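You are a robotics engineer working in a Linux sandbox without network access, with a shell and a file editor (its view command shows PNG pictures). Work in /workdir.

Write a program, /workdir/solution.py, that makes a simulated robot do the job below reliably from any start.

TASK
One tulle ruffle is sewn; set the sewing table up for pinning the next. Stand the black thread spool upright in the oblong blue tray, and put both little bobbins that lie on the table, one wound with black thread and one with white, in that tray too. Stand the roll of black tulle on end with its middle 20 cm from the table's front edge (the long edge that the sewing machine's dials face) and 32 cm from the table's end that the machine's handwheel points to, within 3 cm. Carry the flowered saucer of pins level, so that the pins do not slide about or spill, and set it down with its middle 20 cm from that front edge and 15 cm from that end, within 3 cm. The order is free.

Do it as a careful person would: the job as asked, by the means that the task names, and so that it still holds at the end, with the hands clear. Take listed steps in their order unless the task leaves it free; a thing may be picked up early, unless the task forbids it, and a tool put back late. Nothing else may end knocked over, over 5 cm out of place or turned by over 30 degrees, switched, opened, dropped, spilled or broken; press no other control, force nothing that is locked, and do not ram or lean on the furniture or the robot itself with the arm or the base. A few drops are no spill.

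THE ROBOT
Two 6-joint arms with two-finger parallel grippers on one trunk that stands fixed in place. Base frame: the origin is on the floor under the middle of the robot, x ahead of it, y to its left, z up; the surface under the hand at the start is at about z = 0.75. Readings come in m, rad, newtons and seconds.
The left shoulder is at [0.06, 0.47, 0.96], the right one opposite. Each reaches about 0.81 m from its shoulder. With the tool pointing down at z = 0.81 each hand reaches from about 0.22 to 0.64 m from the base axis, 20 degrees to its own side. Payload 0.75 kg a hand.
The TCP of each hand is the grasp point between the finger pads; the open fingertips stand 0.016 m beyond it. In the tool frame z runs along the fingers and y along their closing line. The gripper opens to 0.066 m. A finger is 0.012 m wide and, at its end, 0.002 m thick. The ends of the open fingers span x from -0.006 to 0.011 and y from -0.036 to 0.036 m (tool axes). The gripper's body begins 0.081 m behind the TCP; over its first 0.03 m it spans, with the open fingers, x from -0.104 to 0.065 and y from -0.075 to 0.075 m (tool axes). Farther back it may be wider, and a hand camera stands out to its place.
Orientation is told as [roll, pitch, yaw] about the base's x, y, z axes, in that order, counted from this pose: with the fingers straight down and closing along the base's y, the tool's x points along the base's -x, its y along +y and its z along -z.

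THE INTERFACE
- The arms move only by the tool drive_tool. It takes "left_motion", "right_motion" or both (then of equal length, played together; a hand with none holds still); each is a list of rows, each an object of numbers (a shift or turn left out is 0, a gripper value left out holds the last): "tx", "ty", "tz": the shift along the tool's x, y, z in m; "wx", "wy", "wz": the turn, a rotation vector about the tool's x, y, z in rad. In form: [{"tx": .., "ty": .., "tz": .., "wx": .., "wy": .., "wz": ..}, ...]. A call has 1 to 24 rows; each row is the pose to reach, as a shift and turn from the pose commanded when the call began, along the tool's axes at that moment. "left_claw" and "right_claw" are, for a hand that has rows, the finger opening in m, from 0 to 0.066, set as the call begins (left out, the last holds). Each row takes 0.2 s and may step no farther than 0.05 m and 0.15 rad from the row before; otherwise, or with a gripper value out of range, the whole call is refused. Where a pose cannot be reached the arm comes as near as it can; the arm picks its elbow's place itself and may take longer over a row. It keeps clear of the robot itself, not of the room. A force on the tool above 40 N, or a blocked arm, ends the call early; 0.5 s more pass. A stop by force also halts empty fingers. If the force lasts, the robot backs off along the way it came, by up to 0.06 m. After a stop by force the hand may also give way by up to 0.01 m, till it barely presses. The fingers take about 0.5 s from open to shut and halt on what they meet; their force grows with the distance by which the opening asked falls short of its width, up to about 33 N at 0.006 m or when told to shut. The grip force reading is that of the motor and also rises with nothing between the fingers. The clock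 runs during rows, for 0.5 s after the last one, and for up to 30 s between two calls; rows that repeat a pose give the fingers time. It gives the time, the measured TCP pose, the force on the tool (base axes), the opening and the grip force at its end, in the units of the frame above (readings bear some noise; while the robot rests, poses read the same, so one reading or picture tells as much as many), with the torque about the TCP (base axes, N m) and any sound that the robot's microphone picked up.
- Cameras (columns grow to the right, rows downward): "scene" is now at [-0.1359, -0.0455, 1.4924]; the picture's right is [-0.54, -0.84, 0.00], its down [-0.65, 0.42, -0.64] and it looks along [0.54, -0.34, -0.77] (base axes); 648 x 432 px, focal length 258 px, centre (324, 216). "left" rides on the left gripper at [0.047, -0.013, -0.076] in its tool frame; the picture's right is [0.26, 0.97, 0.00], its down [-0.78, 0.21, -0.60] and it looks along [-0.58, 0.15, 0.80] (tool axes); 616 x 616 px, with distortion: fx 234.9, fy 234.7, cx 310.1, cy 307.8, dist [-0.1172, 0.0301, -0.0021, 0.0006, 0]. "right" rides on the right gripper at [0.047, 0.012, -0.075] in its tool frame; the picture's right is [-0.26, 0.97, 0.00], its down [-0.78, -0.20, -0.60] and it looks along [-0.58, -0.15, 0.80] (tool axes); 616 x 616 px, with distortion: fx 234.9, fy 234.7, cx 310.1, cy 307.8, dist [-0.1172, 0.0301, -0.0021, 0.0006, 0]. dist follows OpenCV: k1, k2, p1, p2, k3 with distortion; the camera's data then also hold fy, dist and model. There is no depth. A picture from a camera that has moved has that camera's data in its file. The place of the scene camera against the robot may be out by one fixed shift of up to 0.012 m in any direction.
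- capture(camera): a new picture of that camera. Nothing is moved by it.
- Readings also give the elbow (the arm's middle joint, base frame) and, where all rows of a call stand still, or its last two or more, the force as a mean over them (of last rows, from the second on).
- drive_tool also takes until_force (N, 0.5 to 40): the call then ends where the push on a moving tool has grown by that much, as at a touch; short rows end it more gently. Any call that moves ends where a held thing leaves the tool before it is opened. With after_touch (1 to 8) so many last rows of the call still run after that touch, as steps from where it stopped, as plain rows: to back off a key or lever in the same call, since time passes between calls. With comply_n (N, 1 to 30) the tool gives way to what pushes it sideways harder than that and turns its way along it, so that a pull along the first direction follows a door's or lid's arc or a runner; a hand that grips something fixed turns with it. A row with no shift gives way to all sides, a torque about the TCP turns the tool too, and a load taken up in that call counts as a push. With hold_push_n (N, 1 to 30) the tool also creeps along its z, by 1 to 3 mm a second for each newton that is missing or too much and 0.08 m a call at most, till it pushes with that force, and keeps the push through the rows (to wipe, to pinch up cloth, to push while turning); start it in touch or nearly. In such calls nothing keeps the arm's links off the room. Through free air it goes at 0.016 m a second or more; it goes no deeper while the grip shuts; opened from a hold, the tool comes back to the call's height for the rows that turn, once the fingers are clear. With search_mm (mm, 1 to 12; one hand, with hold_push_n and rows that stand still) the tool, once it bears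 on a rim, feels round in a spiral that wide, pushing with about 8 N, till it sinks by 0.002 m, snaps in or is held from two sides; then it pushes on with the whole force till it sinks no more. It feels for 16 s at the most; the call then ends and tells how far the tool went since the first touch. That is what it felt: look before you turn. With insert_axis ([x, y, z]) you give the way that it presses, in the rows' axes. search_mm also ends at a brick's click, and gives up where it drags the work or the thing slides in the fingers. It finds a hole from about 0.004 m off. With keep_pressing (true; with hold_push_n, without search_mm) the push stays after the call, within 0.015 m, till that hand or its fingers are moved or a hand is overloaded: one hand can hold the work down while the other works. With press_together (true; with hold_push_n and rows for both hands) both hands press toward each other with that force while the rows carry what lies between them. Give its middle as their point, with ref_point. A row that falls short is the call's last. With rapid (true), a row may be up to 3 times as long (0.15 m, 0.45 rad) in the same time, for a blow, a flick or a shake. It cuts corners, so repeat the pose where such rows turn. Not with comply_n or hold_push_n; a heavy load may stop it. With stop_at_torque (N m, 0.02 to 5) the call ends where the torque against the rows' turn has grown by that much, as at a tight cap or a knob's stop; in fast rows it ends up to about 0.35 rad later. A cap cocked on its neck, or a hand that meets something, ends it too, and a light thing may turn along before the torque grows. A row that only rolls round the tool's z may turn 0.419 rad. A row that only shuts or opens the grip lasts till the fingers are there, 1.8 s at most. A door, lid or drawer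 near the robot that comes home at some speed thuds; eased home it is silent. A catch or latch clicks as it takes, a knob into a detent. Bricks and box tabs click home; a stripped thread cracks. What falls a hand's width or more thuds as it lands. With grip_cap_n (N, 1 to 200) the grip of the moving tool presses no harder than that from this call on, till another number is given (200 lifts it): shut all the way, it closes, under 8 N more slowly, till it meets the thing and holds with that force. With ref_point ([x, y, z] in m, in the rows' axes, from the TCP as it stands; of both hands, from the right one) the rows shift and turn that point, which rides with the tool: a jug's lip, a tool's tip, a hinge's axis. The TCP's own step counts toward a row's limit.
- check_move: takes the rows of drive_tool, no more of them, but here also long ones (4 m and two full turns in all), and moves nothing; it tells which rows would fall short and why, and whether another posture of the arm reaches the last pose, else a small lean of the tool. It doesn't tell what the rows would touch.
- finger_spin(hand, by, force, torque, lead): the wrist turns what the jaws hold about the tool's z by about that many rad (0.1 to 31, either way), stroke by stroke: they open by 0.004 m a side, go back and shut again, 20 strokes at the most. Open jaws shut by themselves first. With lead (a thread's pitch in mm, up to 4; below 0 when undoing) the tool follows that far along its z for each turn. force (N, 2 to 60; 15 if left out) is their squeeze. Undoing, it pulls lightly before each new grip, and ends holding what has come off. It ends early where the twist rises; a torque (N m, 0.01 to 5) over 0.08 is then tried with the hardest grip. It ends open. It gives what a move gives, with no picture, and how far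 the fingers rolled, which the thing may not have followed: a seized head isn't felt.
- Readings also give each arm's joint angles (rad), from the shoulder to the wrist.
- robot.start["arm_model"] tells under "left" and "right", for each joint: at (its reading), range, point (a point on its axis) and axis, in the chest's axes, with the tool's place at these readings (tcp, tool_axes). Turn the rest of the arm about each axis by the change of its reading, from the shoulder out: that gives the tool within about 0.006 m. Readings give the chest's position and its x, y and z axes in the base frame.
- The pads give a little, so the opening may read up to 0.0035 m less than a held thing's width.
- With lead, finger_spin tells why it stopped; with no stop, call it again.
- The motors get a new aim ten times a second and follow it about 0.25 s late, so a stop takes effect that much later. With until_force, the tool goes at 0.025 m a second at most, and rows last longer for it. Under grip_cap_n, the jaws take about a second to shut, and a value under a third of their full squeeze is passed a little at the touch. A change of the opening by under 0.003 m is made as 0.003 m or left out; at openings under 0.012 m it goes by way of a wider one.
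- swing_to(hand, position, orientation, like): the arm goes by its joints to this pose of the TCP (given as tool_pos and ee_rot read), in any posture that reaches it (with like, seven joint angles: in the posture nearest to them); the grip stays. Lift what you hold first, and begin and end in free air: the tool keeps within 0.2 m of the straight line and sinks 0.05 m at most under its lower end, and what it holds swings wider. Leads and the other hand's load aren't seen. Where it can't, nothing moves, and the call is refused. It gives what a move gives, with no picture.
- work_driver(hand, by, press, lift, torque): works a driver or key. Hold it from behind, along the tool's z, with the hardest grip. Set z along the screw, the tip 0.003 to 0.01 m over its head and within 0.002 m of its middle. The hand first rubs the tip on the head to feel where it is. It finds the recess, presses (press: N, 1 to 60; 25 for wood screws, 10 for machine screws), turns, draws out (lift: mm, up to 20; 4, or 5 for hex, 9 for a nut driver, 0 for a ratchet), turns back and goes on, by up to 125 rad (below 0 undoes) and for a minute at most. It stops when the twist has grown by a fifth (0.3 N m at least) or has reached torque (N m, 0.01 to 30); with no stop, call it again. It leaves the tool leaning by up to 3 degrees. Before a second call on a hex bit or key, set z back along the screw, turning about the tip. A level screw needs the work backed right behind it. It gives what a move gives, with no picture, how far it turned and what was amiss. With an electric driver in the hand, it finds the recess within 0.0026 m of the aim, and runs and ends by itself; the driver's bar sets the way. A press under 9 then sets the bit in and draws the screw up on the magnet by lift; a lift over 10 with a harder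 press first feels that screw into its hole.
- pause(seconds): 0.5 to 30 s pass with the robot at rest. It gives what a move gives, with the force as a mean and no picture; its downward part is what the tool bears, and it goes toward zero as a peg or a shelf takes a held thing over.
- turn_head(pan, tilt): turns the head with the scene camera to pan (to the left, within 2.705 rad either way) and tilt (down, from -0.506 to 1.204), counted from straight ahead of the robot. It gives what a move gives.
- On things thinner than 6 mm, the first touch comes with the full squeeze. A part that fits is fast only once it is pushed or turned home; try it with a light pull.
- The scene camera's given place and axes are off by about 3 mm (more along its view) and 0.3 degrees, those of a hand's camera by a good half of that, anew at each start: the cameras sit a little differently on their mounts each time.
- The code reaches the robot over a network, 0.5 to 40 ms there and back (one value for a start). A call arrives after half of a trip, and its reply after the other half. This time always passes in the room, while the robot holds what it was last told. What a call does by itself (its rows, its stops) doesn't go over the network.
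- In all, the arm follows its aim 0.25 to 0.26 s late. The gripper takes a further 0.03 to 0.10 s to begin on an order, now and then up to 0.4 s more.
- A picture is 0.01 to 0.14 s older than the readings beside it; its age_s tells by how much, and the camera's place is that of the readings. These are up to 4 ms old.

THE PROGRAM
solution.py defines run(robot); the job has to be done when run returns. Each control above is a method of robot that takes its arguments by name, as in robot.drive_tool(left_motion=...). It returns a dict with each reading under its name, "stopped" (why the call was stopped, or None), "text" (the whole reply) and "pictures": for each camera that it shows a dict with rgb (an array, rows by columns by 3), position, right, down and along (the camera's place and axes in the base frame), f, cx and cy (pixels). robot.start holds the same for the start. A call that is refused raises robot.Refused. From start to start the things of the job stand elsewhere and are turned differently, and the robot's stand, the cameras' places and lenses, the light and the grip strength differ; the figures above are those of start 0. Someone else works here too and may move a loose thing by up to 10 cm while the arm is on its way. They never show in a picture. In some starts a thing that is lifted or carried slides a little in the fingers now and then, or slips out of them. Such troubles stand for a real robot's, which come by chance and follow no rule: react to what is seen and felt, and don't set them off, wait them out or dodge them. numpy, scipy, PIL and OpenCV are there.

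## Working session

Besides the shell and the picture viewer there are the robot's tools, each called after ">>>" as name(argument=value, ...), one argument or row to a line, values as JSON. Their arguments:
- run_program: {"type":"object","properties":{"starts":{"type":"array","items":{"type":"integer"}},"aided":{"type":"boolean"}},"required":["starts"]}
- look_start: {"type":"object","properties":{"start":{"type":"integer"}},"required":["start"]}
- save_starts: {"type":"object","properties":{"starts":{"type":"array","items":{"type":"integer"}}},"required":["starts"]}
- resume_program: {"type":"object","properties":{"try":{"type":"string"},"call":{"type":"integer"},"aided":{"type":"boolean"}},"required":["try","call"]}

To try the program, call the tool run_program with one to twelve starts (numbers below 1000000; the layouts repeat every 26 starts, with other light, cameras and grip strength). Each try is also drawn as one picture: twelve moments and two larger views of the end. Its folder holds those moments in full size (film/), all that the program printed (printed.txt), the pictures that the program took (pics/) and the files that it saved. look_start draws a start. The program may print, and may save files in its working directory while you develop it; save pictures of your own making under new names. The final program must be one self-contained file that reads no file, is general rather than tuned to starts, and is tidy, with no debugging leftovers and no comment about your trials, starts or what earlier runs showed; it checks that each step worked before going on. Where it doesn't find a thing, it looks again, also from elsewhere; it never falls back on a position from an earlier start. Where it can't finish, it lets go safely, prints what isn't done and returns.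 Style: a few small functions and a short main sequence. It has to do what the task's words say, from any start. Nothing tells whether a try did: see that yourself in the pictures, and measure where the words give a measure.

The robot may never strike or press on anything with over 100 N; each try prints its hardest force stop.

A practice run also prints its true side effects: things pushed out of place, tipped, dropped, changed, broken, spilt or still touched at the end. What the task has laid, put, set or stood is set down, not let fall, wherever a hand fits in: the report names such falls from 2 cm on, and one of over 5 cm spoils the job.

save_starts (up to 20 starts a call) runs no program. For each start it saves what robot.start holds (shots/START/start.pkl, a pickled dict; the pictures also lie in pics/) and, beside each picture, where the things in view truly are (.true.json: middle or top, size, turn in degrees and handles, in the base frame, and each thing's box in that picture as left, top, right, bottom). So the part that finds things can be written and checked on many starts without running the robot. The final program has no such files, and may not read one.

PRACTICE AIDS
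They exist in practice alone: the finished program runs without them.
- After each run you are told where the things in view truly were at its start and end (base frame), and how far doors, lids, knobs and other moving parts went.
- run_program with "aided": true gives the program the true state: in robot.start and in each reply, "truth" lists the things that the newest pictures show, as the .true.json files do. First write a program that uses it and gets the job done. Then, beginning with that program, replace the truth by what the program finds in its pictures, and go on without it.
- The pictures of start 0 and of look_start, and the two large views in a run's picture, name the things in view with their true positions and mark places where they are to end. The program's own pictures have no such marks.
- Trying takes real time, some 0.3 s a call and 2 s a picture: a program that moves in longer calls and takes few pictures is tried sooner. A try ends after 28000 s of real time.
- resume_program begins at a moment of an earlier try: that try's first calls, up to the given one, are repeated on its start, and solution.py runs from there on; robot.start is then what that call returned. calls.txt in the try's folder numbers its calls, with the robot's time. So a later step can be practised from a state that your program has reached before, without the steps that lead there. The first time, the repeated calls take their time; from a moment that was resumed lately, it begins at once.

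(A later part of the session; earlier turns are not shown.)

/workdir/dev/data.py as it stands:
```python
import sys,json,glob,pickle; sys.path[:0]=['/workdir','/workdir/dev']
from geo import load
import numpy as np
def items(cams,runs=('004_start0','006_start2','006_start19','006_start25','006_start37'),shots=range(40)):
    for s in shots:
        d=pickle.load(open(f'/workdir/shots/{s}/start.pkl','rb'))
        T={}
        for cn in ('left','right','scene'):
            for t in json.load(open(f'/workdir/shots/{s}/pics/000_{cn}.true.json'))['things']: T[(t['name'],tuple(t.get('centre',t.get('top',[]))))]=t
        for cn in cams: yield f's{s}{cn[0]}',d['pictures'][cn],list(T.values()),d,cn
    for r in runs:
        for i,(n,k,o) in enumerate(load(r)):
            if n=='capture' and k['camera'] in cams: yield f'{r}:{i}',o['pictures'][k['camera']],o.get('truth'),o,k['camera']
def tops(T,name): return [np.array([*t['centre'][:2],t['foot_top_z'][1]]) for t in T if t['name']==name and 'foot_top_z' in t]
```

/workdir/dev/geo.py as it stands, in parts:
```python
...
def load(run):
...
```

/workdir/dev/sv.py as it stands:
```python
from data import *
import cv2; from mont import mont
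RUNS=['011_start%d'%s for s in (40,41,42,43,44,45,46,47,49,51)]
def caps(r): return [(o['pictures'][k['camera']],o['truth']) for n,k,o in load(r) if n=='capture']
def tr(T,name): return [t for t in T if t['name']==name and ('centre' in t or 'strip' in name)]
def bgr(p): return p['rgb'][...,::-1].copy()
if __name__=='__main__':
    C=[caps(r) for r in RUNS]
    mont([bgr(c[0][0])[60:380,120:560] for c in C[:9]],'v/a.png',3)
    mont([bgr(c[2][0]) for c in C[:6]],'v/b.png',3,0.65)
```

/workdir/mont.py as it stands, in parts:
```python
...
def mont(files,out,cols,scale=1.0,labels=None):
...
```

```bash
cd /workdir && cat src/50_table.py src/60_handle.py
```

```text
# ---------------------------------------------------------------- the table and what is on it

SMALL_AREA = np.array([0.17, -0.5]), np.array([0.62, 0.48])
LARGE_AREA = np.array([0.15, -0.68]), np.array([0.98, 0.12])
# Places from which a hand looks for small things: side, x, y, heading (degrees).
LOOKOUTS = (("left", 0.31, 0.22, 0), ("right", 0.31, -0.2, 10), ("right", 0.33, -0.02, 40), ("left", 0.4, 0.08, -20),
            ("right", 0.44, -0.18, 40), ("left", 0.42, 0.3, 30), ("left", 0.3, 0.02, -30), ("right", 0.3, -0.1, 90),
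            ("left", 0.28, 0.3, -70), ("right", 0.36, -0.36, 0))


class Table:
    """The robot at the table, and where it last saw each thing."""

    def __init__(self, robot):
        self.robot = robot
        self.arms = {side: Arm(robot, side) for side in ("right", "left")}
        self.loads = dict.fromkeys(self.arms)
        self.tray = self.roll = self.saucer = None
        self.loose, self.contents = [], []
        self.goals, self.shift = {}, np.zeros(3)
        self.head = None

    def blocks(self, but=None):
        """What is in the way, apart from the thing whose top is at `but`."""
        things = [(thing.kind, thing.top) for thing in self.loose] + [("roll", self.roll), ("saucer", self.saucer)]
        blocks = [BASE_PLATE] + [block_of(kind, top) for kind, top in things if top is not None and top is not but]
        if self.tray:
            blocks += tray_walls(self.tray) + [block_of(thing.kind, self.from_tray(thing.top)) for thing in self.contents]
        return blocks

    def from_tray(self, local):
        return self.tray.foot + local @ turn(UP * self.tray.yaw).T

    def move(self, arm, pos, heading, lean, but=None):
        """Travel with one arm, the other being parked. A load is kept low."""
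        other = self.arms["left" if arm.side == "right" else "right"]
        self.park(other)
        self.travel(arm, pos, heading, lean, but)

    def travel(self, arm, pos, heading, lean, but=None):
        load, shape = self.loads[arm.side], hand_points(arm.width)
        if load:
            lowest = TABLE_Z + 0.015 + SIZES[load.kind][1] - load.top @ load.up
            travel(arm, pos, heading, lean, np.r_[shape, load_points(load)], self.blocks(but), lowest, 0.018)
        else:
            travel(arm, pos, heading, lean, shape, self.blocks(), TABLE_Z + 0.11)

    def park(self, arm, swing=False):
        pos = np.array([0.25, 0.56 * arm.sign, 1.02])
        heading = arm.bearing(pos)
        if swing:
            arm.swing(pos, tool_axes(heading, 0), arm.posture(pos, tool_axes(heading, 0)))
        elif length(arm.pos - pos) > 0.04:
            self.travel(arm, pos, heading, 0)

    def scene(self, pan=-0.35, tilt=0.85):
        if self.head != (pan, tilt):
            self.robot.turn_head(pan=pan, tilt=tilt)
            self.head = pan, tilt
        return capture(self.robot, "scene")

    def look(self, arm):
        """Bring the tray and the small things up to date from a hand's picture. Returns the picture and what it shows."""
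        view = capture(self.robot, arm.side)
        reach = 0.06 + view.pos[2] - TABLE_Z
        low, high = np.maximum(arm.pos[:2] - reach, SMALL_AREA[0]), np.minimum(arm.pos[:2] + reach, SMALL_AREA[1])
        tray = find_tray(view, low, high, 0.004)
        if tray:
            yaw = self.tray.yaw + math.remainder(tray.yaw - self.tray.yaw, np.pi) if self.tray else tray.yaw
            self.tray = Tray(tray.foot, yaw)
        load = self.loads[arm.side]
        loose, inside = [], []
        for thing in find_small(view, low, high):
            local = (thing.top - self.tray.foot) @ turn(UP * self.tray.yaw) if self.tray else np.ones(3)
            if load and length(thing.top - arm.pos - arm.rot @ load.top) < 0.015:
                continue
            if (np.abs(local[:2]) > TRAY_HALF).any():
                loose.append(thing)
            elif tray:
                inside.append(thing._replace(top=local))
        self.loose, self.contents = merged(self.loose, loose, 0.06), merged(self.contents, inside, 0.025)
        return Sight(view, tray, self.loose[:len(loose)], self.contents[:len(inside)])


Sight = namedtuple("Sight", "view tray loose inside")


def merged(old, new, within):
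    """The newly seen things, then those of the old that they don't stand for."""
    old, fresh = list(old), list(new)
    pairs = sorted((length((a.top - b.top)[:2]), i, j) for i, a in enumerate(new) for j, b in enumerate(old)
                   if a.kind == b.kind and {a.black, b.black} != {True, False})
    taken_new, taken_old = set(), set()
    for distance, i, j in pairs:
        if distance < within and i not in taken_new and j not in taken_old:
            taken_new.add(i)
            taken_old.add(j)
            if new[i].black is None:
                fresh[i] = new[i]._replace(black=old[j].black)
    return fresh + [thing for j, thing in enumerate(old) if j not in taken_old]


def find_goals(table):
    """The places for roll and saucer, from the table's front edge and its end, as the head's camera sees them."""
    left, front, end = table.arms["left"], None, None
    for pan, tilt in ((-0.35, 0.85), (-0.6, 0.75), (-0.15, 0.7)):
        end = end or find_table_edge(table.scene(pan, tilt), (0.35, -0.85), (0.9, -0.2), TABLE_Z, 1)
    for y, pan, tilt in ((0.22, 0.9, 0.75), (0.1, 1.1, 0.65), (0.35, 0.7, 0.85)):
        if not front:
            table.move(left, np.array([0.31, y, 0.95]), 0, 0.25)
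            front = find_table_edge(table.scene(pan, tilt), (0.0, 0.72), (0.4, 1.1), TABLE_Z - TOP_THICKNESS, 0)
    if not (front and end):
        raise Setback("the table's edges were not found")
    back, leftward = along(end[1]), along(end[1] + np.pi / 2)
    corner = back * (front[0] @ back) + leftward * (end[0] @ leftward)
    table.goals = {"roll": corner + 0.2 * back + 0.32 * leftward, "saucer": corner + 0.2 * back + 0.15 * leftward}


def survey(table):
    """Find tray, roll and saucer with the head's camera."""
    for arm in table.arms.values():
        table.park(arm)
    for pan, tilt in ((-0.35, 0.85), (-0.1, 0.95), (-0.6, 0.75)):
        view = table.scene(pan, tilt)
        table.tray = table.tray or find_tray(view, *SMALL_AREA, 0.0005)
        saucer = find_saucer(view, *LARGE_AREA)
        table.saucer = saucer and view.onto(saucer.centre, TABLE_Z + SIZES["saucer"][1])
        table.roll = spot_roll(view, *LARGE_AREA)
        if table.roll is not None and table.saucer is not None:
            break


# ---------------------------------------------------------------- picking up and setting down

# How a thing is taken from above: the fingers' opening, the point of the tool that goes to the thing's axis,
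# how far under the thing's top that is, and what the fingers read once they hold it.
Grasp = namedtuple("Grasp", "opening point depth widths")
GRASPS = {"bobbin": Grasp(0.038, (0, 0, 0.011), 0.004, (0.015, 0.024)),
          "spool": Grasp(0.046, (0, 0, 0.004), 0.019, (0.021, 0.031)),
          "roll": Grasp(0.045, (0, 0.0285, 0), 0.010, (0.018, 0.034))}
LEANS = np.radians([0, 8, -8, 16, -16, 24, -24, 32])


def planned_load(kind, lean):
    up = UP @ tool_axes(0, lean)
    return Load(kind, GRASPS[kind].point + up * (GRASPS[kind].depth - 0.004 * abs(math.sin(lean))), up)


def pick_stance(table, arm, kind, top, lean, spent):
    """Where to stand for a pick. Headings that were tried in vain are shunned."""
    def heading_cost(heading):
        return 0.5 * min(heading + 0.2, 0) ** 2 + 2 * sum(abs(heading - other) < 0.6 for other in spent)

    return best_stance(arm, at(top, TABLE_Z + SIZES[kind][1])[None], 0, planned_load(kind, lean), lean,
                       hand_points(GRASPS[kind].opening), table.blocks(but=top), heading_cost)


def put_stance(table, arm, load, feet, costs, lean, heading, but=None):
    """Where to stand to set a load down on one of these places, turning it as little as may be."""
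    shape = np.r_[hand_points(GRASPS[load.kind].widths[1] + 0.003), load_points(load)]
    return best_stance(arm, feet + UP * SIZES[load.kind][1], costs, load, lean, shape, table.blocks(but),
                       lambda other: 0.2 * (other - heading) ** 2)


def plan_transfer(table, kind, top, places, spent):
    """The arm and stance for a pick after which that arm can also set the thing down; None if there are none."""
    plans = []
    for lean in LEANS:
        for arm in table.arms.values():
            bar = min((plan[0] for plan in plans), default=np.inf) - (lean / 0.3) ** 2 - 0.5
            pick = pick_stance(table, arm, kind, top, lean, spent)
            put = pick and pick.cost < bar and put_stance(table, arm, planned_load(kind, lean), *places, lean, pick.heading, but=top)
            if put:
                plans.append((pick.cost + put.cost, arm, pick))
    return min(plans, key=lambda plan: plan[0])[1:] if plans else None


def check_grip(table, arm):
    kind = table.loads[arm.side].kind
    low, high = GRASPS[kind].widths
    if not low < arm.width < high:
        table.loads[arm.side] = None
        raise Setback(f"the {kind} is not in the fingers")


def pick_up(table, arm, kind, top, stance, locate):
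    """Come down on a thing step by step, looking anew at each step, and take it. locate(top) tells where its top is."""
    grasp, load, rot = GRASPS[kind], planned_load(kind, stance.lean), tool_axes(stance.heading, stance.lean)
    clear = 0.028 - grasp.point[2] + grasp.depth
    table.move(arm, stance.pos + UP * (clear + 0.045), stance.heading, stance.lean)
    arm.fingers(grasp.opening, 2)
    for rise, slack in ((clear + 0.045, 0.012), (clear, 0.004), (0, 0.0025)):
        for attempt in range(3):
            if rise < clear + 0.01 or attempt:
                arm.glide(top - rot @ load.top + UP * rise, rot, 0.012)
            seen = locate(top)
            if seen is None and rise == 0 and kind == "roll":
                break
            if seen is None or length((seen - top)[:2]) > (0.035 if rise > clear else 0.012):
                raise Setback(f"the {kind} is not where it was")
            top = seen
            miss = top - rot @ load.top + UP * rise - arm.pos
            if length(miss[:2] if rise else miss) < slack:
                break
    arm.fingers(0.0, 6)
    measured = (top - arm.pos) @ arm.rot
    table.loads[arm.side] = load._replace(top=np.array([measured[0], load.top[1], measured[2]]))
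    check_grip(table, arm)


def lower(arm, pos, rot):
    """Go down to a pose and on, till the table holds the load up."""
    arm.glide(pos + UP * 0.004, rot, 0.006)
    for depth in np.arange(0, 0.016, 0.003):
        arm.glide(pos - UP * depth, rot, 0.003)
        if arm.pos[2] - (pos[2] - depth) > 0.0025:
            return


def let_go(table, arm):
    """Open a little and rise clear of what was held."""
    table.loads[arm.side] = None
    arm.fingers(arm.width + 0.011, 4)
    arm.glide(arm.pos + UP * 0.06, step=0.01)


def free_places(table, kind, centre, spread):
    """Places on the table round a centre, with a cost for their distance from it."""
    feet = plane(centre[:2] - spread, centre[:2] + spread + 0.001, TABLE_Z, spread / 3).reshape(-1, 3)
    feet = feet[gaps(feet, table.blocks() + tray_block(table)) > SIZES[kind][0] + 0.01]
    return feet, 10 * length((feet - centre)[:, :2])


def tray_block(table):
    return [Block(table.tray.foot[:2], TRAY_HALF, table.tray.yaw, 0.0, TABLE_Z + TRAY_HEIGHT)] if table.tray else []


def set_on_table(table, arm, places):
    """Stand the load on one of these places. Returns where its top is."""
    load = table.loads[arm.side]
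    heading, lean = arm.attitude()
    stance = len(places[0]) and put_stance(table, arm, load, *places, lean, heading)
    if not stance:
        raise Setback(f"there is no room for the {load.kind}")
    table.move(arm, stance.pos + UP * 0.015, stance.heading, lean)
    check_grip(table, arm)
    lower(arm, stance.pos, tool_axes(stance.heading, lean))
    top = arm.pos + arm.rot @ load.top
    let_go(table, arm)
    return top
```

```bash
cd /workdir && cat src/70_tray.py src/90_main.py dev/wrap.py dev/hooks.py dev/lib.py
```

```text
# ---------------------------------------------------------------- bobbins and spool

RELAY = np.array([0.32, 0.0, TABLE_Z])


def tray_places(table, kind):
    """Places on the tray's floor, with a cost. Bobbins keep away from the place that is meant for the spool."""
    local = plane((-0.012, -0.032), (0.0121, 0.0321), TRAY_FLOOR, 0.004).reshape(-1, 3)
    off = length(local[:, :2] - (-0.006, 0))
    costs = 10 * np.maximum(1 - off / 0.035, 0) if kind == "bobbin" else 5 * off
    return table.from_tray(local) * [1, 1, 0] + UP * (TABLE_Z + TRAY_FLOOR), costs


def look_into_tray(table, arm, swivel=0.0):
    """Look at the tray from a little beyond it, where the fingers don't hide it."""
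    heading = max(arm.bearing(table.tray.foot), -0.3) + swivel
    pos = at(table.tray.foot, TABLE_Z + 0.13) + 0.015 * along(heading)
    lean = next((lean for lean in LEANS[LEANS >= 0] if arm.stretch(pos, tool_axes(heading, lean)) < 0.975), None)
    if lean is None:
        raise Setback(f"the {arm.side} hand can't look into the tray from there")
    table.move(arm, pos, heading, lean)
    if not table.loads[arm.side] and arm.width < 0.06:
        arm.fingers(0.066, 2)
    return table.look(arm)


def measure_load(table, arm, view):
    """See where a bobbin or spool sits in the fingers."""
    load = table.loads[arm.side]
    top = arm.pos + arm.rot @ load.top
    for seen in find_flanges(view, top - 0.02, top + 0.02, top[2], SIZES[load.kind][0])[:1]:
        table.loads[arm.side] = load._replace(top=(seen - arm.pos) @ arm.rot)


def put_in_tray(table, arm):
    """Carry the load over the tray, look at both, and set it down on the floor."""
    heading, lean = arm.attitude()
    kind, sight = table.loads[arm.side].kind, None
    for _ in range(6):
        stance = put_stance(table, arm, table.loads[arm.side], *tray_places(table, kind), lean, heading)
        if not stance:
            raise Setback(f"the {arm.side} hand finds no room in the tray")
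        pos = stance.pos + UP * (table.tray.foot[2] - TABLE_Z)
        if sight and sight.tray and length((pos - arm.pos)[:2]) < 0.009 and abs(stance.heading - heading) < 0.25:
            break
        heading = stance.heading
        table.move(arm, stance.pos + UP * (0.075 if sight and not sight.tray else 0.033), heading, lean)
        check_grip(table, arm)
        sight = table.look(arm)
        measure_load(table, arm, sight.view)
    else:
        raise Setback("the tray was not seen well enough")
    rot = tool_axes(stance.heading, lean)
    arm.glide(pos + UP * 0.022, rot, 0.01)
    arm.glide(pos - UP * 0.001, rot, 0.006)
    check_grip(table, arm)
    top = arm.pos + arm.rot @ table.loads[arm.side].top
    table.contents.append(Thing(kind, (top - table.tray.foot) @ turn(UP * table.tray.yaw), kind == "spool" or None))
    let_go(table, arm)


def wanted(thing, kind):
    return thing.kind == kind and thing.black is not False


def search(table, kind):
    """A bobbin, or a spool that may be the black one, outside the tray; None if no lookout shows one."""
    for side, x, y, heading in (*LOOKOUTS, (None,) * 4):
        found = [thing for thing in table.loose if wanted(thing, kind)]
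        if found or not side:
            return max(found, key=lambda thing: bool(thing.black), default=None)
        visit(table, side, x, y, heading)
    return None


def visit(table, side, x, y, heading):
    arm = table.arms[side]
    table.move(arm, np.array([x, y, 0.95]), math.radians(heading), 0.25)
    if arm.width < 0.06:
        arm.fingers(0.066, 2)
    table.look(arm)


def fetch(table, thing, spent):
    """Take a bobbin or the spool to the tray, or first to where the other hand reaches it."""
    direct = plan_transfer(table, thing.kind, thing.top, tray_places(table, thing.kind), spent)
    plan = direct or plan_transfer(table, thing.kind, thing.top, free_places(table, thing.kind, RELAY, 0.09), spent)
    if not plan:
        table.loose = [other for other in table.loose if other is not thing]
        raise Setback(f"no hand gets at the {thing.kind}")
    arm, stance = plan

    def locate(top):
        sight = table.look(arm)
        near = min((t for t in sight.loose if wanted(t, thing.kind)), key=lambda t: length(t.top - top), default=None)
        if near is None or length((near.top - top)[:2]) > 0.035:
            table.loose = [t for t in table.loose if t.top is not top]
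        return near and near.top

    spent.append(stance.heading)
    pick_up(table, arm, thing.kind, thing.top, stance, locate)
    spent.clear()
    table.loose = [other for other in table.loose if length((other.top - arm.pos)[:2]) > 0.015]
    arm.glide(arm.pos + UP * 0.025, step=0.008)
    check_grip(table, arm)
    if direct:
        put_in_tray(table, arm)
    else:
        table.loose.append(thing._replace(top=set_on_table(table, arm, free_places(table, thing.kind, RELAY, 0.09))))


def missing_from_tray(table):
    """The kinds of thing that the tray still lacks, as seen from up to three sides."""
    arm = min(table.arms.values(), key=lambda arm: length(arm.shoulder - table.tray.foot) + 0.2 * length(arm.pos - table.tray.foot))
    expected, seen = table.contents, []
    for swivel in (0, 0.8, -0.8):
        sight = look_into_tray(table, arm, swivel)
        seen = merged(seen, sight.inside, 0.025)
        if sight.tray and len(seen) >= len(expected):
            break
    table.contents = seen
    count = {kind: sum(wanted(thing, kind) for thing in seen) for kind in ("bobbin", "spool")}
    return ["bobbin"] * (2 - count["bobbin"]) + ["spool"] * (1 - count["spool"])


def fill_tray(table):
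    if not table.loose and not table.contents:
        for lookout in LOOKOUTS[:2]:
            visit(table, *lookout)
    spent = []
    for _ in range(12):
        try:
            missing = missing_from_tray(table)
            thing = next(filter(None, (search(table, kind) for kind in dict.fromkeys(missing))), None)
            if not thing:
                return not missing
            fetch(table, thing, spent)
        except Setback as setback:
            recover(table, setback)
    return False


# ---------------------------------------------------------------- the job

def recover(table, setback):
    """Set down whatever is held and take the hands up."""
    print("Setback:", setback)
    for arm in table.arms.values():
        load = table.loads[arm.side]
        if load:
            set_on_table(table, arm, free_places(table, load.kind, arm.pos, 0.06))
        elif arm.pos[2] < TABLE_Z + 0.1:
            arm.fingers(max(arm.width, 0.03), 3)
            arm.glide(at(arm.pos, TABLE_Z + 0.11), step=0.012)


def run(robot):
    table = Table(robot)
    for arm in table.arms.values():
        table.park(arm, swing=True)
    survey(table)
    find_goals(table)
    print(fill_tray(table))
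    for arm in table.arms.values():
        table.park(arm)


# ================= DEV ONLY
import pickle, time, traceback
LOG=[]
np.set_printoptions(precision=4,suppress=True,linewidth=200)
class Rec:
    def __init__(s,robot):
        s.r=robot; s.start=robot.start; s.Refused=robot.Refused; LOG.append(('start',{},robot.start))
        if 'arm_model' not in s.start: s.start['arm_model']=pickle.load(open('/workdir/shots/0/start.pkl','rb'))['arm_model']
    def __getattr__(s,n):
        f=getattr(s.r,n)
        def g(**k):
            o=f(**k); LOG.append((n,k,o)); return o
        return g
def truth(name=None):
    for n,k,o in LOG[::-1]:
        if o.get('truth'): return [t for t in o['truth'] if (name is None or t['name']==name) and ('centre' in t or 'strip' in t['name'])]
    return []
_run=run
def run(robot):
    try: _run(Rec(robot))
    except Exception: traceback.print_exc(); print(traceback.format_exc())
    finally:
        for n,k,o in LOG:
            for p in o.get('pictures',{}).values(): p['png']=cv2.imencode('.png',p['rgb'])[1]; p['rgb']=None
        pickle.dump(LOG,open('log.pkl','wb'))
def _mm(a): return np.round(np.array(a)*1e3).astype(int)
def _wrap(name,fmt):
    f=globals()[name]
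    def g(*a,**k):
        n=len(LOG); r=f(*a,**k)
        try:
            s=fmt(r,*a,**k)
            if s: print('#%d-%d %s %s'%(n,len(LOG)-1,name,s))
        except Exception as e: print('hook',name,repr(e))
        return r
    globals()[name]=g
def _true(kind,p):
    n={'bobbin':'wound bobbin','spool':'thread spool','roll':'tulle roll','saucer':'flowered saucer','tray':'bobbin tray'}[kind]
    T=[np.array([*t['centre'][:2],t['foot_top_z'][kind!='tray']]) for t in truth(n) if 'foot_top_z' in t]
    return min(T,key=lambda t:length(t-p)) if T else None
def _d(kind,p):
    t=_true(kind,p); return '' if t is None else 'e%s'%_mm(p-t)
_look=Table.look
def _look2(table,arm):
    s=_look(table,arm)
    print('#%d look %s tcp%s tray %s | %s | in %s'%(len(LOG)-1,arm.side[0],_mm(arm.pos),s.tray and '%s%s'%(_mm(s.tray.foot),_d('tray',s.tray.foot)),' '.join('%s%s%s%s'%(t.kind[0],{True:'K',False:'Y',None:''}[t.black],_mm(t.top),_d(t.kind,t.top)) for t in s.loose),' '.join('%s%s'%(t.kind[0],_mm(t.top)) for t in s.inside)))
    return s
Table.look=_look2
_wrap('plan_transfer',lambda r,table,kind,*a:r and '%s %s h%.0f l%.0f c%.1f'%(kind,r[0].side,np.degrees(r[1].heading),np.degrees(r[1].lean),r[1].cost))
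_wrap('pick_up',lambda r,table,arm,*a:'w%.4f top%s tcp%s'%(arm.width,_mm(table.loads[arm.side].top),_mm(arm.pos)))
_wrap('measure_load',lambda r,table,arm,*a:'w%.4f top%s'%(arm.width,_mm(table.loads[arm.side].top)))
_wrap('let_go',lambda r,table,arm,*a:'ok')
_wrap('find_goals',lambda r,table:str({k:_mm(v) for k,v in table.goals.items()}))
import sys,glob; sys.path[:0]=['/workdir','/workdir/dev']
for _f in sorted(glob.glob('/workdir/src/*.py')): exec(compile(open(_f).read(),_f,'exec'))
from sv import *
np.set_printoptions(precision=3,suppress=True,linewidth=190)
def show(a): return np.clip(np.nan_to_num(a),0,255).astype(np.uint8)[...,::-1].copy()
```

```bash
cd /workdir && ls runs/012_start45 runs/012_start45/pics | head -80; cat runs/012_start45/printed.txt | cut -c1-260; cat dev/sv.py dev/geo.py
```

```text
runs/012_start45:
calls.txt
film
film.png
log.pkl
pics
printed.txt
solution.py

runs/012_start45/pics:
000_left.json
000_left.png
000_right.json
000_right.png
000_scene.json
000_scene.png
005_scene.json
005_scene.png
006_scene.json
006_scene.png
010_scene.json
010_scene.png
012_left.json
012_left.png
016_right.json
016_right.png
019_right.json
019_right.png
024_right.json
024_right.png
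026_right.json
026_right.png
029_right.json
029_right.png
031_right.json
031_right.png
039_right.json
039_right.png
044_right.json
044_right.png
049_right.json
049_right.png
051_right.json
051_right.png
057_right.json
057_right.png
064_right.json
064_right.png
081_right.json
081_right.png
083_right.json
083_right.png
086_right.json
086_right.png
091_right.json
091_right.png
093_right.json
093_right.png
095_right.json
095_right.png
097_right.json
097_right.png
104_right.json
104_right.png
109_right.json
109_right.png
111_right.json
111_right.png
113_right.json
113_right.png
116_right.json
116_right.png
118_right.json
118_right.png
125_right.json
125_right.png
129_right.json
129_right.png
135_right.json
135_right.png
#5-8 find_goals {'roll': array([ 324, -208,    0]), 'saucer': array([ 324, -378,    0])}
#10 look l tcp[310 221 950] tray [330  21 727]e[  2  -5 -23] | sY[304 256 807]e[-6  8  2] sK[266 117 806]e[-3 10  1] | in 
#13 look r tcp[ 309 -204  949] tray [341  35 732]e[ 13   9 -18] | b[387 -86 768]e[ 7 -5  6] | in 
#15 look r tcp[350  47 879] tray [334  22 747]e[ 6 -4 -3] | b[383 -85 769]e[ 3 -4  7] sK[273 105 797]e[ 4 -2 -8] | in 
#16-15 plan_transfer bobbin right h50 l0 c0.0
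#19 look r tcp[382 -86 836] tray [299  77 671]e[-29  51 -79] | b[382 -86 763]e[ 2 -5  1] | in 
#21 look r tcp[383 -86 792] tray None | b[378 -83 763]e[-2 -2  1] | in 
#23 look r tcp[378 -84 789] tray None | b[378 -83 763]e[-2 -2  1] sK[343  19 820]e[ 74 -88  15] | in 
#25 look r tcp[378 -83 770] tray None | b[377 -82 763]e[-3 -1  1] | in 
#16-26 pick_up w0.0180 top[0 0 7] tcp[378 -83 770]
#31 look r tcp[272  74 804] tray None | sY[310 243 803]e[ 0 -5 -2] | in 
#32-31 measure_load w0.0180 top[-2  2  9]
#35 look r tcp[270  75 852] tray [334  22 757]e[ 6 -4  7] | sK[272  92 817]e[  3 -15  12] sY[314 237 807]e[  4 -11   2] | in 
#36-35 measure_load w0.0180 top[-2  2  8]
#38 look r tcp[304  36 806] tray None |  | in 
#39-38 measure_load w0.0180 top[-1  0  7]
#40 look r tcp[303  31 843] tray [334  27 747]e[ 6  1 -3] | b[ 261 -198  751]e[  3 -20 -11] sK[271 109 799]e[ 2  2 -6] | in s[-11  14  62]
#41-40 measure_load w0.0180 top[-1  0  7]
#44 look r tcp[366  23 804] tray [330  26 746]e[ 2  0 -4] |  | in 
#45-44 measure_load w0.0180 top[-2  0  9]
#49 look r tcp[305  46 810] tray [332  23 755]e[ 4 -3  5] |  | in 
#50-49 measure_load w0.0180 top[-2  2  8]
Setback: the tray was not seen well enough
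#57-58 let_go ok
#62 look r tcp[341  37 882] tray [336  21 748]e[ 8 -5 -2] | b[253  64 755]e[ 8 -4 -7] | in 
#64 look r tcp[332  35 879] tray [338  20 747]e[10 -6 -3] | sK[278 101 800]e[ 9 -6 -5] sY[320 232 802]e[ 10 -16  -3] | in 
#66 look r tcp[352  24 881] tray [335  23 747]e[ 7 -3 -3] | b[252  66 753]e[ 7 -2 -9] sK[274 107 796]e[ 5  0 -9] | in 
#67-66 plan_transfer bobbin right h70 l0 c0.7
#70 look r tcp[250  67 835] tray [334  22 758]e[ 6 -4  8] | b[249  65 761]e[ 4 -3 -1] sK[269 104 806]e[ 0 -3  1] sY[310 241 806]e[ 0 -7  1] | in 
#72 look r tcp[250  64 789] tray [305  54 790]e[-23  28  40] | b[245  66 761]e[ 0 -2 -1] sK[266 106 805]e[-3 -1  0] | in 
#74 look r tcp[246  65 789] tray [318  28 785]e[-10   2  35] | b[245  66 761]e[ 0 -2 -1] sY[265 106 805]e[-4 -1  0] | in 
#76 look r tcp[243  67 769] tray None | b[243  66 761]e[-2 -2 -1] sK[263 106 805]e[-6 -1  0] | in 
Setback: the bobbin is not in the fingers
#82 look r tcp[326  40 882] tray [336  21 750]e[ 8 -5  0] | b[258  81 756]e[ 8 -4 -6] | in 
#83-82 plan_transfer bobbin right h82 l8 c4.4
#86 look r tcp[256  79 835] tray [332  22 756]e[ 4 -4  6] | b[252  82 761]e[ 2 -3 -1] sK[272 109 805]e[-1 -3  0] sY[308 241 805]e[-2 -7  0] | in 
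#88 look r tcp[253  81 791] tray None | b[249  83 760]e[-1 -2 -2] sK[268 111 804]e[-5 -1 -1] sY[304 243 803]e[-6 -5 -2] | in 
#90 look r tcp[248  81 788] tray [304  55 796]e[-24  29  46] | b[248  83 760]e[-2 -2 -2] sK[268 111 804]e[-5 -1 -1] sY[303 244 803]e[-7 -4 -2] | in 
#92 look r tcp[249  84 770] tray None | b[247  83 760]e[-3 -2 -2] sK[266 110 804]e[-7 -2 -1] | in 
#94 look r tcp[247  80 765] tray None | b[246  83 760]e[-4 -2 -2] sK[266 111 804]e[-7 -1 -1] | in 
Setback: the bobbin is not in the fingers
#100 look r tcp[312  70 881] tray [333  22 753]e[ 5 -4  3] | sY[314 238 803]e[  4 -10  -2] sK[276 109 801]e[ 3 -3 -4] | in 
#101-100 plan_transfer bobbin right h47 l0 c5.1
#104 look r tcp[246  83 835] tray None | sK[272 111 807]e[-1 -1  2] | in 
Setback: the bobbin is not where it was
#109 look r tcp[342  34 881] tray [336  21 748]e[ 8 -5 -2] |  | in 
#110-109 plan_transfer bobbin right h6 l0 c0.1
#113 look r tcp[ 261 -199  835] tray None | b[ 259 -180  763]e[ 1 -2  1] | in 
#115 look r tcp[ 258 -180  836] tray None | b[ 259 -180  765]e[ 1 -2  3] | in 
#117 look r tcp[ 260 -179  793] tray None | b[ 256 -178  764]e[-2  0  2] | in 
#119 look r tcp[ 256 -178  771] tray None | b[ 255 -176  763]e[-3  2  1] | in 
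#110-120 pick_up w0.0183 top[1 0 7] tcp[ 255 -178  770]
#124 look r tcp[305  32 804] tray None |  | in 
#125-124 measure_load w0.0183 top[-1  0  8]
#126 look r tcp[306  32 843] tray [334  27 747]e[ 6  1 -3] | sK[274 114 800]e[ 1  2 -5] | in s[  9 -12  60]
#127-126 measure_load w0.0183 top[-1  0  8]
#130 look r tcp[368  24 807] tray [330  26 746]e[ 2  0 -4] |  | in 
#131-130 measure_load w0.0183 top[0 1 8]
#135 look r tcp[305  48 808] tray [333  23 754]e[ 5 -3  4] |  | in 
#136-135 measure_load w0.0183 top[-1  2  8]
#138-139 let_go ok
#143 look r tcp[341  36 881] tray [334  21 748]e[ 6 -5 -2] |  | in b[ -8 -29  17]
#145 look r tcp[329  36 881] tray [338  20 747]e[10 -6 -3] | sK[281 107 799]e[ 8 -5 -6] sY[320 237 799]e[ 10 -11  -6] | in b[ -8 -29  18]
#147 look r tcp[353  25 880] tray [335  23 747]e[ 7 -3 -3] | sK[278 111 796]e[ 5 -1 -9] | in b[ -8 -29  17]
#151 look l tcp[310 222 949] tray [330  20 727]e[  2  -6 -23] | sY[304 256 807]e[-6  8  2] sK[269 121 806]e[-4  9  1] | in b[-22 -39  37]
#154 look r tcp[ 312 -201  948] tray [341  33 735]e[ 13   7 -15] |  | in b[  4 -30  26]
#156 look r tcp[328 -21 950] tray [339  24 744]e[11 -2 -6] | sK[279 108 800]e[ 6 -4 -5] | in b[ -6 -30  21]
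#160 look l tcp[401  81 948] tray [323  33 745]e[-5  7 -5] |  | in 
#163 look r tcp[ 441 -182  950] tray [328  34 714]e[  0   8 -36] |  | in b[  8 -19  35]
#166 look l tcp[421 298 949] tray None |  | in 
#168 look l tcp[299  22 950] tray [328  37 738]e[  0  11 -12] | sK[271 121 808]e[-2  9  3] | in b[ -7 -31  27]
#173 look r tcp[297 -99 950] tray [341  27 727]e[ 13   1 -23] | sK[279  95 796]e[  6 -17  -9] sY[315 225 793]e[  5 -23 -12] | in b[  5 -28  31]
#177 look l tcp[282 300 950] tray None | sY[304 245 809]e[-6 -3  4] | in 
#180 look r tcp[ 357 -359  951] tray None |  | in 
#181-180 plan_transfer spool left h-36 l0 c1.2
#184 look l tcp[279  96 876] tray [335  28 732]e[  7   2 -18] | sY[273 118 807]e[0 6 2] sY[309 252 806]e[-1  4  1] | in b[ -9 -36  28]
Setback: the spool is not where it was
#187 look l tcp[350  23 881] tray [326  34 748]e[-2  8 -2] | sK[274 118 810]e[1 6 5] | in b[ -7 -27  22]
#189 look l tcp[338  41 879] tray [325  36 748]e[-3 10 -2] | sK[274 119 811]e[1 7 6] | in b[ -7 -27  20]
#191 look l tcp[332  23 880] tray [325  32 748]e[-3  6 -2] |  | in b[ -9 -28  21]
#193 look l tcp[309 220 952] tray [330  21 726]e[  2  -5 -24] | sY[305 256 807]e[-5  8  2] sK[269 122 805]e[-4 10  0] | in b[-21 -38  36]
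#196 look r tcp[ 309 -202  952] tray [342  33 734]e[ 14   7 -16] |  | in b[  3 -30  27]
#198 look r tcp[331 -21 948] tray [339  24 744]e[11 -2 -6] | sK[279 107 800]e[ 6 -5 -5] | in b[ -5 -30  23]
#202 look l tcp[402  82 948] tray [324  33 745]e[-4  7 -5] |  | in 
#205 look r tcp[ 437 -180  950] tray [329  32 716]e[  1   6 -34] |  | in b[  7 -20  33]
#208 look l tcp[421 301 950] tray None |  | in 
#210 look l tcp[298  19 949] tray [328  37 739]e[  0  11 -11] | sK[272 121 808]e[-1  9  3] | in b[ -7 -31  28]
#215 look r tcp[ 299 -100  948] tray [340  27 724]e[ 12   1 -26] | sK[278  93 797]e[  5 -19  -8] sY[313 221 795]e[  3 -27 -10] | in b[  9 -28  37]
#219 look l tcp[282 301 951] tray None | sY[304 246 810]e[-6 -2  5] | in 
#222 look r tcp[ 359 -359  950] tray None |  | in 
#223-222 plan_transfer spool right h105 l8 c0.8
#225 look r tcp[277  93 878] tray [334  20 756]e[ 6 -6  6] | sK[278 107 802]e[ 5 -5 -3] sY[317 237 803]e[  7 -11  -2] | in b[ -9 -28  12]
#227 look r tcp[279 106 877] tray [333  20 756]e[ 5 -6  6] | sK[277 108 802]e[ 4 -4 -3] sY[318 238 803]e[  8 -10  -2] | in b[ -9 -28  11]
#229 look r tcp[275 105 822] tray [328  18 774]e[ 0 -8 24] | sK[274 109 802]e[ 1 -3 -3] sY[313 242 801]e[ 3 -6 -4] | in b[-13 -28  -6]
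#231 look r tcp[275 109 786] tray [333  34 713]e[  5   8 -37] | sK[270 110 802]e[-3 -2 -3] sY[309 243 800]e[-1 -5 -5] | in b[  3 -29  54]
Setback: the right arm did not get there (stopped in row 3 (right hand): the force on the tool passed its limit at 40 N (the readings are from after the stop); the commanded pose is now the measured one)
Setback: no way there for the right arm
Setback: no way there for the right arm
Setback: no way there for the right arm
Setback: no way there for the right arm
Setback: no way there for the right arm
False
Traceback (most recent call last):
  File "solution.py", line 1054, in run
    try: _run(Rec(robot))
         ~~~~^^^^^^^^^^^^
  File "solution.py", line 1032, in run
    table.park(arm)
    ~~~~~~~~~~^^^^^
  File "solution.py", line 669, in park
    self.travel(arm, pos, heading, 0)
    ~~~~~~~~~~~^^^^^^^^^^^^^^^^^^^^^^
  File "solution.py", line 661, in travel
    travel(arm, pos, heading, lean, shape, self.blocks(), TABLE_Z + 0.11)
    ~~~~~~^^^^^^^^^^^^^^^^^^^^^^^^^^^^^^^^^^^^^^^^^^^^^^^^^^^^^^^^^^^^^^^
  File "solution.py", line 605, in travel
    raise Setback(f"no way there for the {arm.side} arm")
<run_path>.Setback: no way there for the right arm
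Traceback (most recent call last):
  File "solution.py", line 1054, in run
    try: _run(Rec(robot))
         ~~~~^^^^^^^^^^^^
  File "solution.py", line 1032, in run
    table.park(arm)
    ~~~~~~~~~~^^^^^
  File "solution.py", line 669, in park
    self.travel(arm, pos, heading, 0)
    ~~~~~~~~~~~^^^^^^^^^^^^^^^^^^^^^^
  File "solution.py", line 661, in travel
    travel(arm, pos, heading, lean, shape, self.blocks(), TABLE_Z + 0.11)
    ~~~~~~^^^^^^^^^^^^^^^^^^^^^^^^^^^^^^^^^^^^^^^^^^^^^^^^^^^^^^^^^^^^^^^
  File "solution.py", line 605, in travel
    raise Setback(f"no way there for the {arm.side} arm")
<run_path>.Setback: no way there for the right arm

from data import *
import cv2; from mont import mont
RUNS=['011_start%d'%s for s in (40,41,42,43,44,45,46,47,49,51)]
def caps(r): return [(o['pictures'][k['camera']],o['truth']) for n,k,o in load(r) if n=='capture']
def tr(T,name): return [t for t in T if t['name']==name and ('centre' in t or 'strip' in name)]
def bgr(p): return p['rgb'][...,::-1].copy()
if __name__=='__main__':
    C=[caps(r) for r in RUNS]
    mont([bgr(c[0][0])[60:380,120:560] for c in C[:9]],'v/a.png',3)
    mont([bgr(c[2][0]) for c in C[:6]],'v/b.png',3,0.65)
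import numpy as np, cv2, pickle
from scipy.spatial.transform import Rotation as Rot
class Cam:
    def __init__(s,p):
        s.rgb=p['rgb']; s.p=np.array(p['position'],float)
        R=np.c_[p['right'],p['down'],p['along']]; u,_,v=np.linalg.svd(R); s.R=u@v
        s.K=np.array([[p['f'],0,p['cx']],[0,p.get('fy',p['f']),p['cy']],[0,0,1.]]); s.dist=np.array(p.get('dist',np.zeros(5)),float)
    def proj(s,X):
        Y=(np.atleast_2d(X)-s.p)@s.R
        return cv2.projectPoints(Y,np.zeros(3),np.zeros(3),s.K,s.dist)[0].reshape(-1,2)
    def rays(s,uv):
        n=cv2.undistortPointsIter(np.array(uv,float).reshape(-1,1,2),s.K,s.dist,None,None,(3,40,1e-6)).reshape(-1,2)
        return np.c_[n,np.ones(len(n))]@s.R.T
    def on(s,uv,z):
        r=s.rays(uv); return s.p+r*((z-s.p[2])/r[:,2])[:,None]
def circ(c,r,n=60):
    a=np.linspace(0,2*np.pi,n); return np.array(c)+np.c_[r*np.cos(a),r*np.sin(a),0*a]
def overlay(cam,truth):
    im=cv2.cvtColor(cam.rgb,cv2.COLOR_RGB2BGR).copy()
    def pl(X):
        Y=(X-cam.p)@cam.R
        if (Y[:,2]<0.02).any() or (np.abs(Y[:,:2]/Y[:,2:]).max()>2.5): return
        cv2.polylines(im,[(cam.proj(X)*16).astype(np.int32)],False,(0,255,0),1,cv2.LINE_AA,4)
    for t in truth:
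        if 'foot_top_z' not in t: continue
        c=[*t['centre'][:2],t['foot_top_z'][1]]
        if t['name']=='bobbin tray':
            a=np.radians(t['yaw']); M=np.array([[np.cos(a),-np.sin(a),0],[np.sin(a),np.cos(a),0],[0,0,1]])
            pl(c+np.array([[1,1,0],[1,-1,0],[-1,-1,0],[-1,1,0],[1,1,0]])*[.035,.055,0]@M.T)
        else: pl(circ(c,0.021 if t['name']=='tulle roll' else t['size'][0]/2))
    return im
def load(run):
    L=pickle.load(open(f'/workdir/runs/{run}/log.pkl','rb')); last=None
    for n,k,o in L:
        for p in o.get('pictures',{}).values():
            if p.get('rgb') is None: p['rgb']=cv2.imdecode(p['png'],1)
        if 'clock' in o: last=o
        else:
            for a,b in last.items(): o.setdefault(a,b)
    return L
```

```bash
cd /workdir && cat mont.py; cat > dev/pv.py <<'E'
# usage: pv.py run idx... : montage of the captures at those log indices
import sys; sys.path[:0]=['/workdir','/workdir/dev']
from geo import *; from mont import mont
import os
L=load(sys.argv[1]); ims=[]
crop=os.environ.get('CROP'); sc=float(os.environ.get('SC',0.6)); cols=int(os.environ.get('COLS',3))
for i in map(int,sys.argv[2:]):
    n,k,o=L[i]; p=o['pictures'][k['camera']]; im=p['rgb'][...,::-1].copy()
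    if crop: a,b,c,d=map(int,crop.split(',')); im=im[b:d,a:c].copy()
    cv2.putText(im,str(i),(5,25),0,0.8,(0,0,255),2); ims.append(im)
if os.path.exists('v/a.png'): os.remove('v/a.png')
mont(ims,'v/a.png',cols,sc)
E
SC=0.7 python3 dev/pv.py 012_start45 74 76 92 94 229 231; grep -n "" runs/012_start45/calls.txt | sed -n '76,82p;228,236p' | cut -c1-200
```

```text
import cv2,sys,numpy as np
def mont(files,out,cols,scale=1.0,labels=None):
    ims=[cv2.imread(f) if isinstance(f,str) else f for f in files]
    ims=[cv2.resize(i,None,fx=scale,fy=scale,interpolation=cv2.INTER_AREA if scale<1 else cv2.INTER_CUBIC) for i in ims]
    h=max(i.shape[0] for i in ims);w=max(i.shape[1] for i in ims)
    rows=(len(ims)+cols-1)//cols
    M=np.zeros((rows*h,cols*w,3),np.uint8)
    for k,i in enumerate(ims):
        i=i.copy()
        if labels: cv2.putText(i,str(labels[k]),(4,16),0,0.5,(0,255,255),1)
        M[k//cols*h:k//cols*h+i.shape[0],k%cols*w:k%cols*w+i.shape[1]]=i
    cv2.imwrite(out,M)
if __name__=='__main__':
    mont(sys.argv[4:],sys.argv[1],int(sys.argv[2]),float(sys.argv[3]),[f.split('/')[-1] if 'shots' not in f else f for f in sys.argv[4:]])
76:76 145.4 s capture
77:77 148.2 s drive_tool
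78:78 149.6 s drive_tool
79:79 152.9 s drive_tool
80:80 154.7 s drive_tool
81:81 155.8 s drive_tool
82:82 155.9 s capture
228:228 489.3 s drive_tool
229:229 489.3 s capture
230:230 491.9 s drive_tool
231:231 491.9 s capture
232:232 493.7 s drive_tool
233:233 494.8 s drive_tool
234:234 497.6 s drive_tool
235:235 498.7 s drive_tool
236:236 500.1 s drive_tool
```

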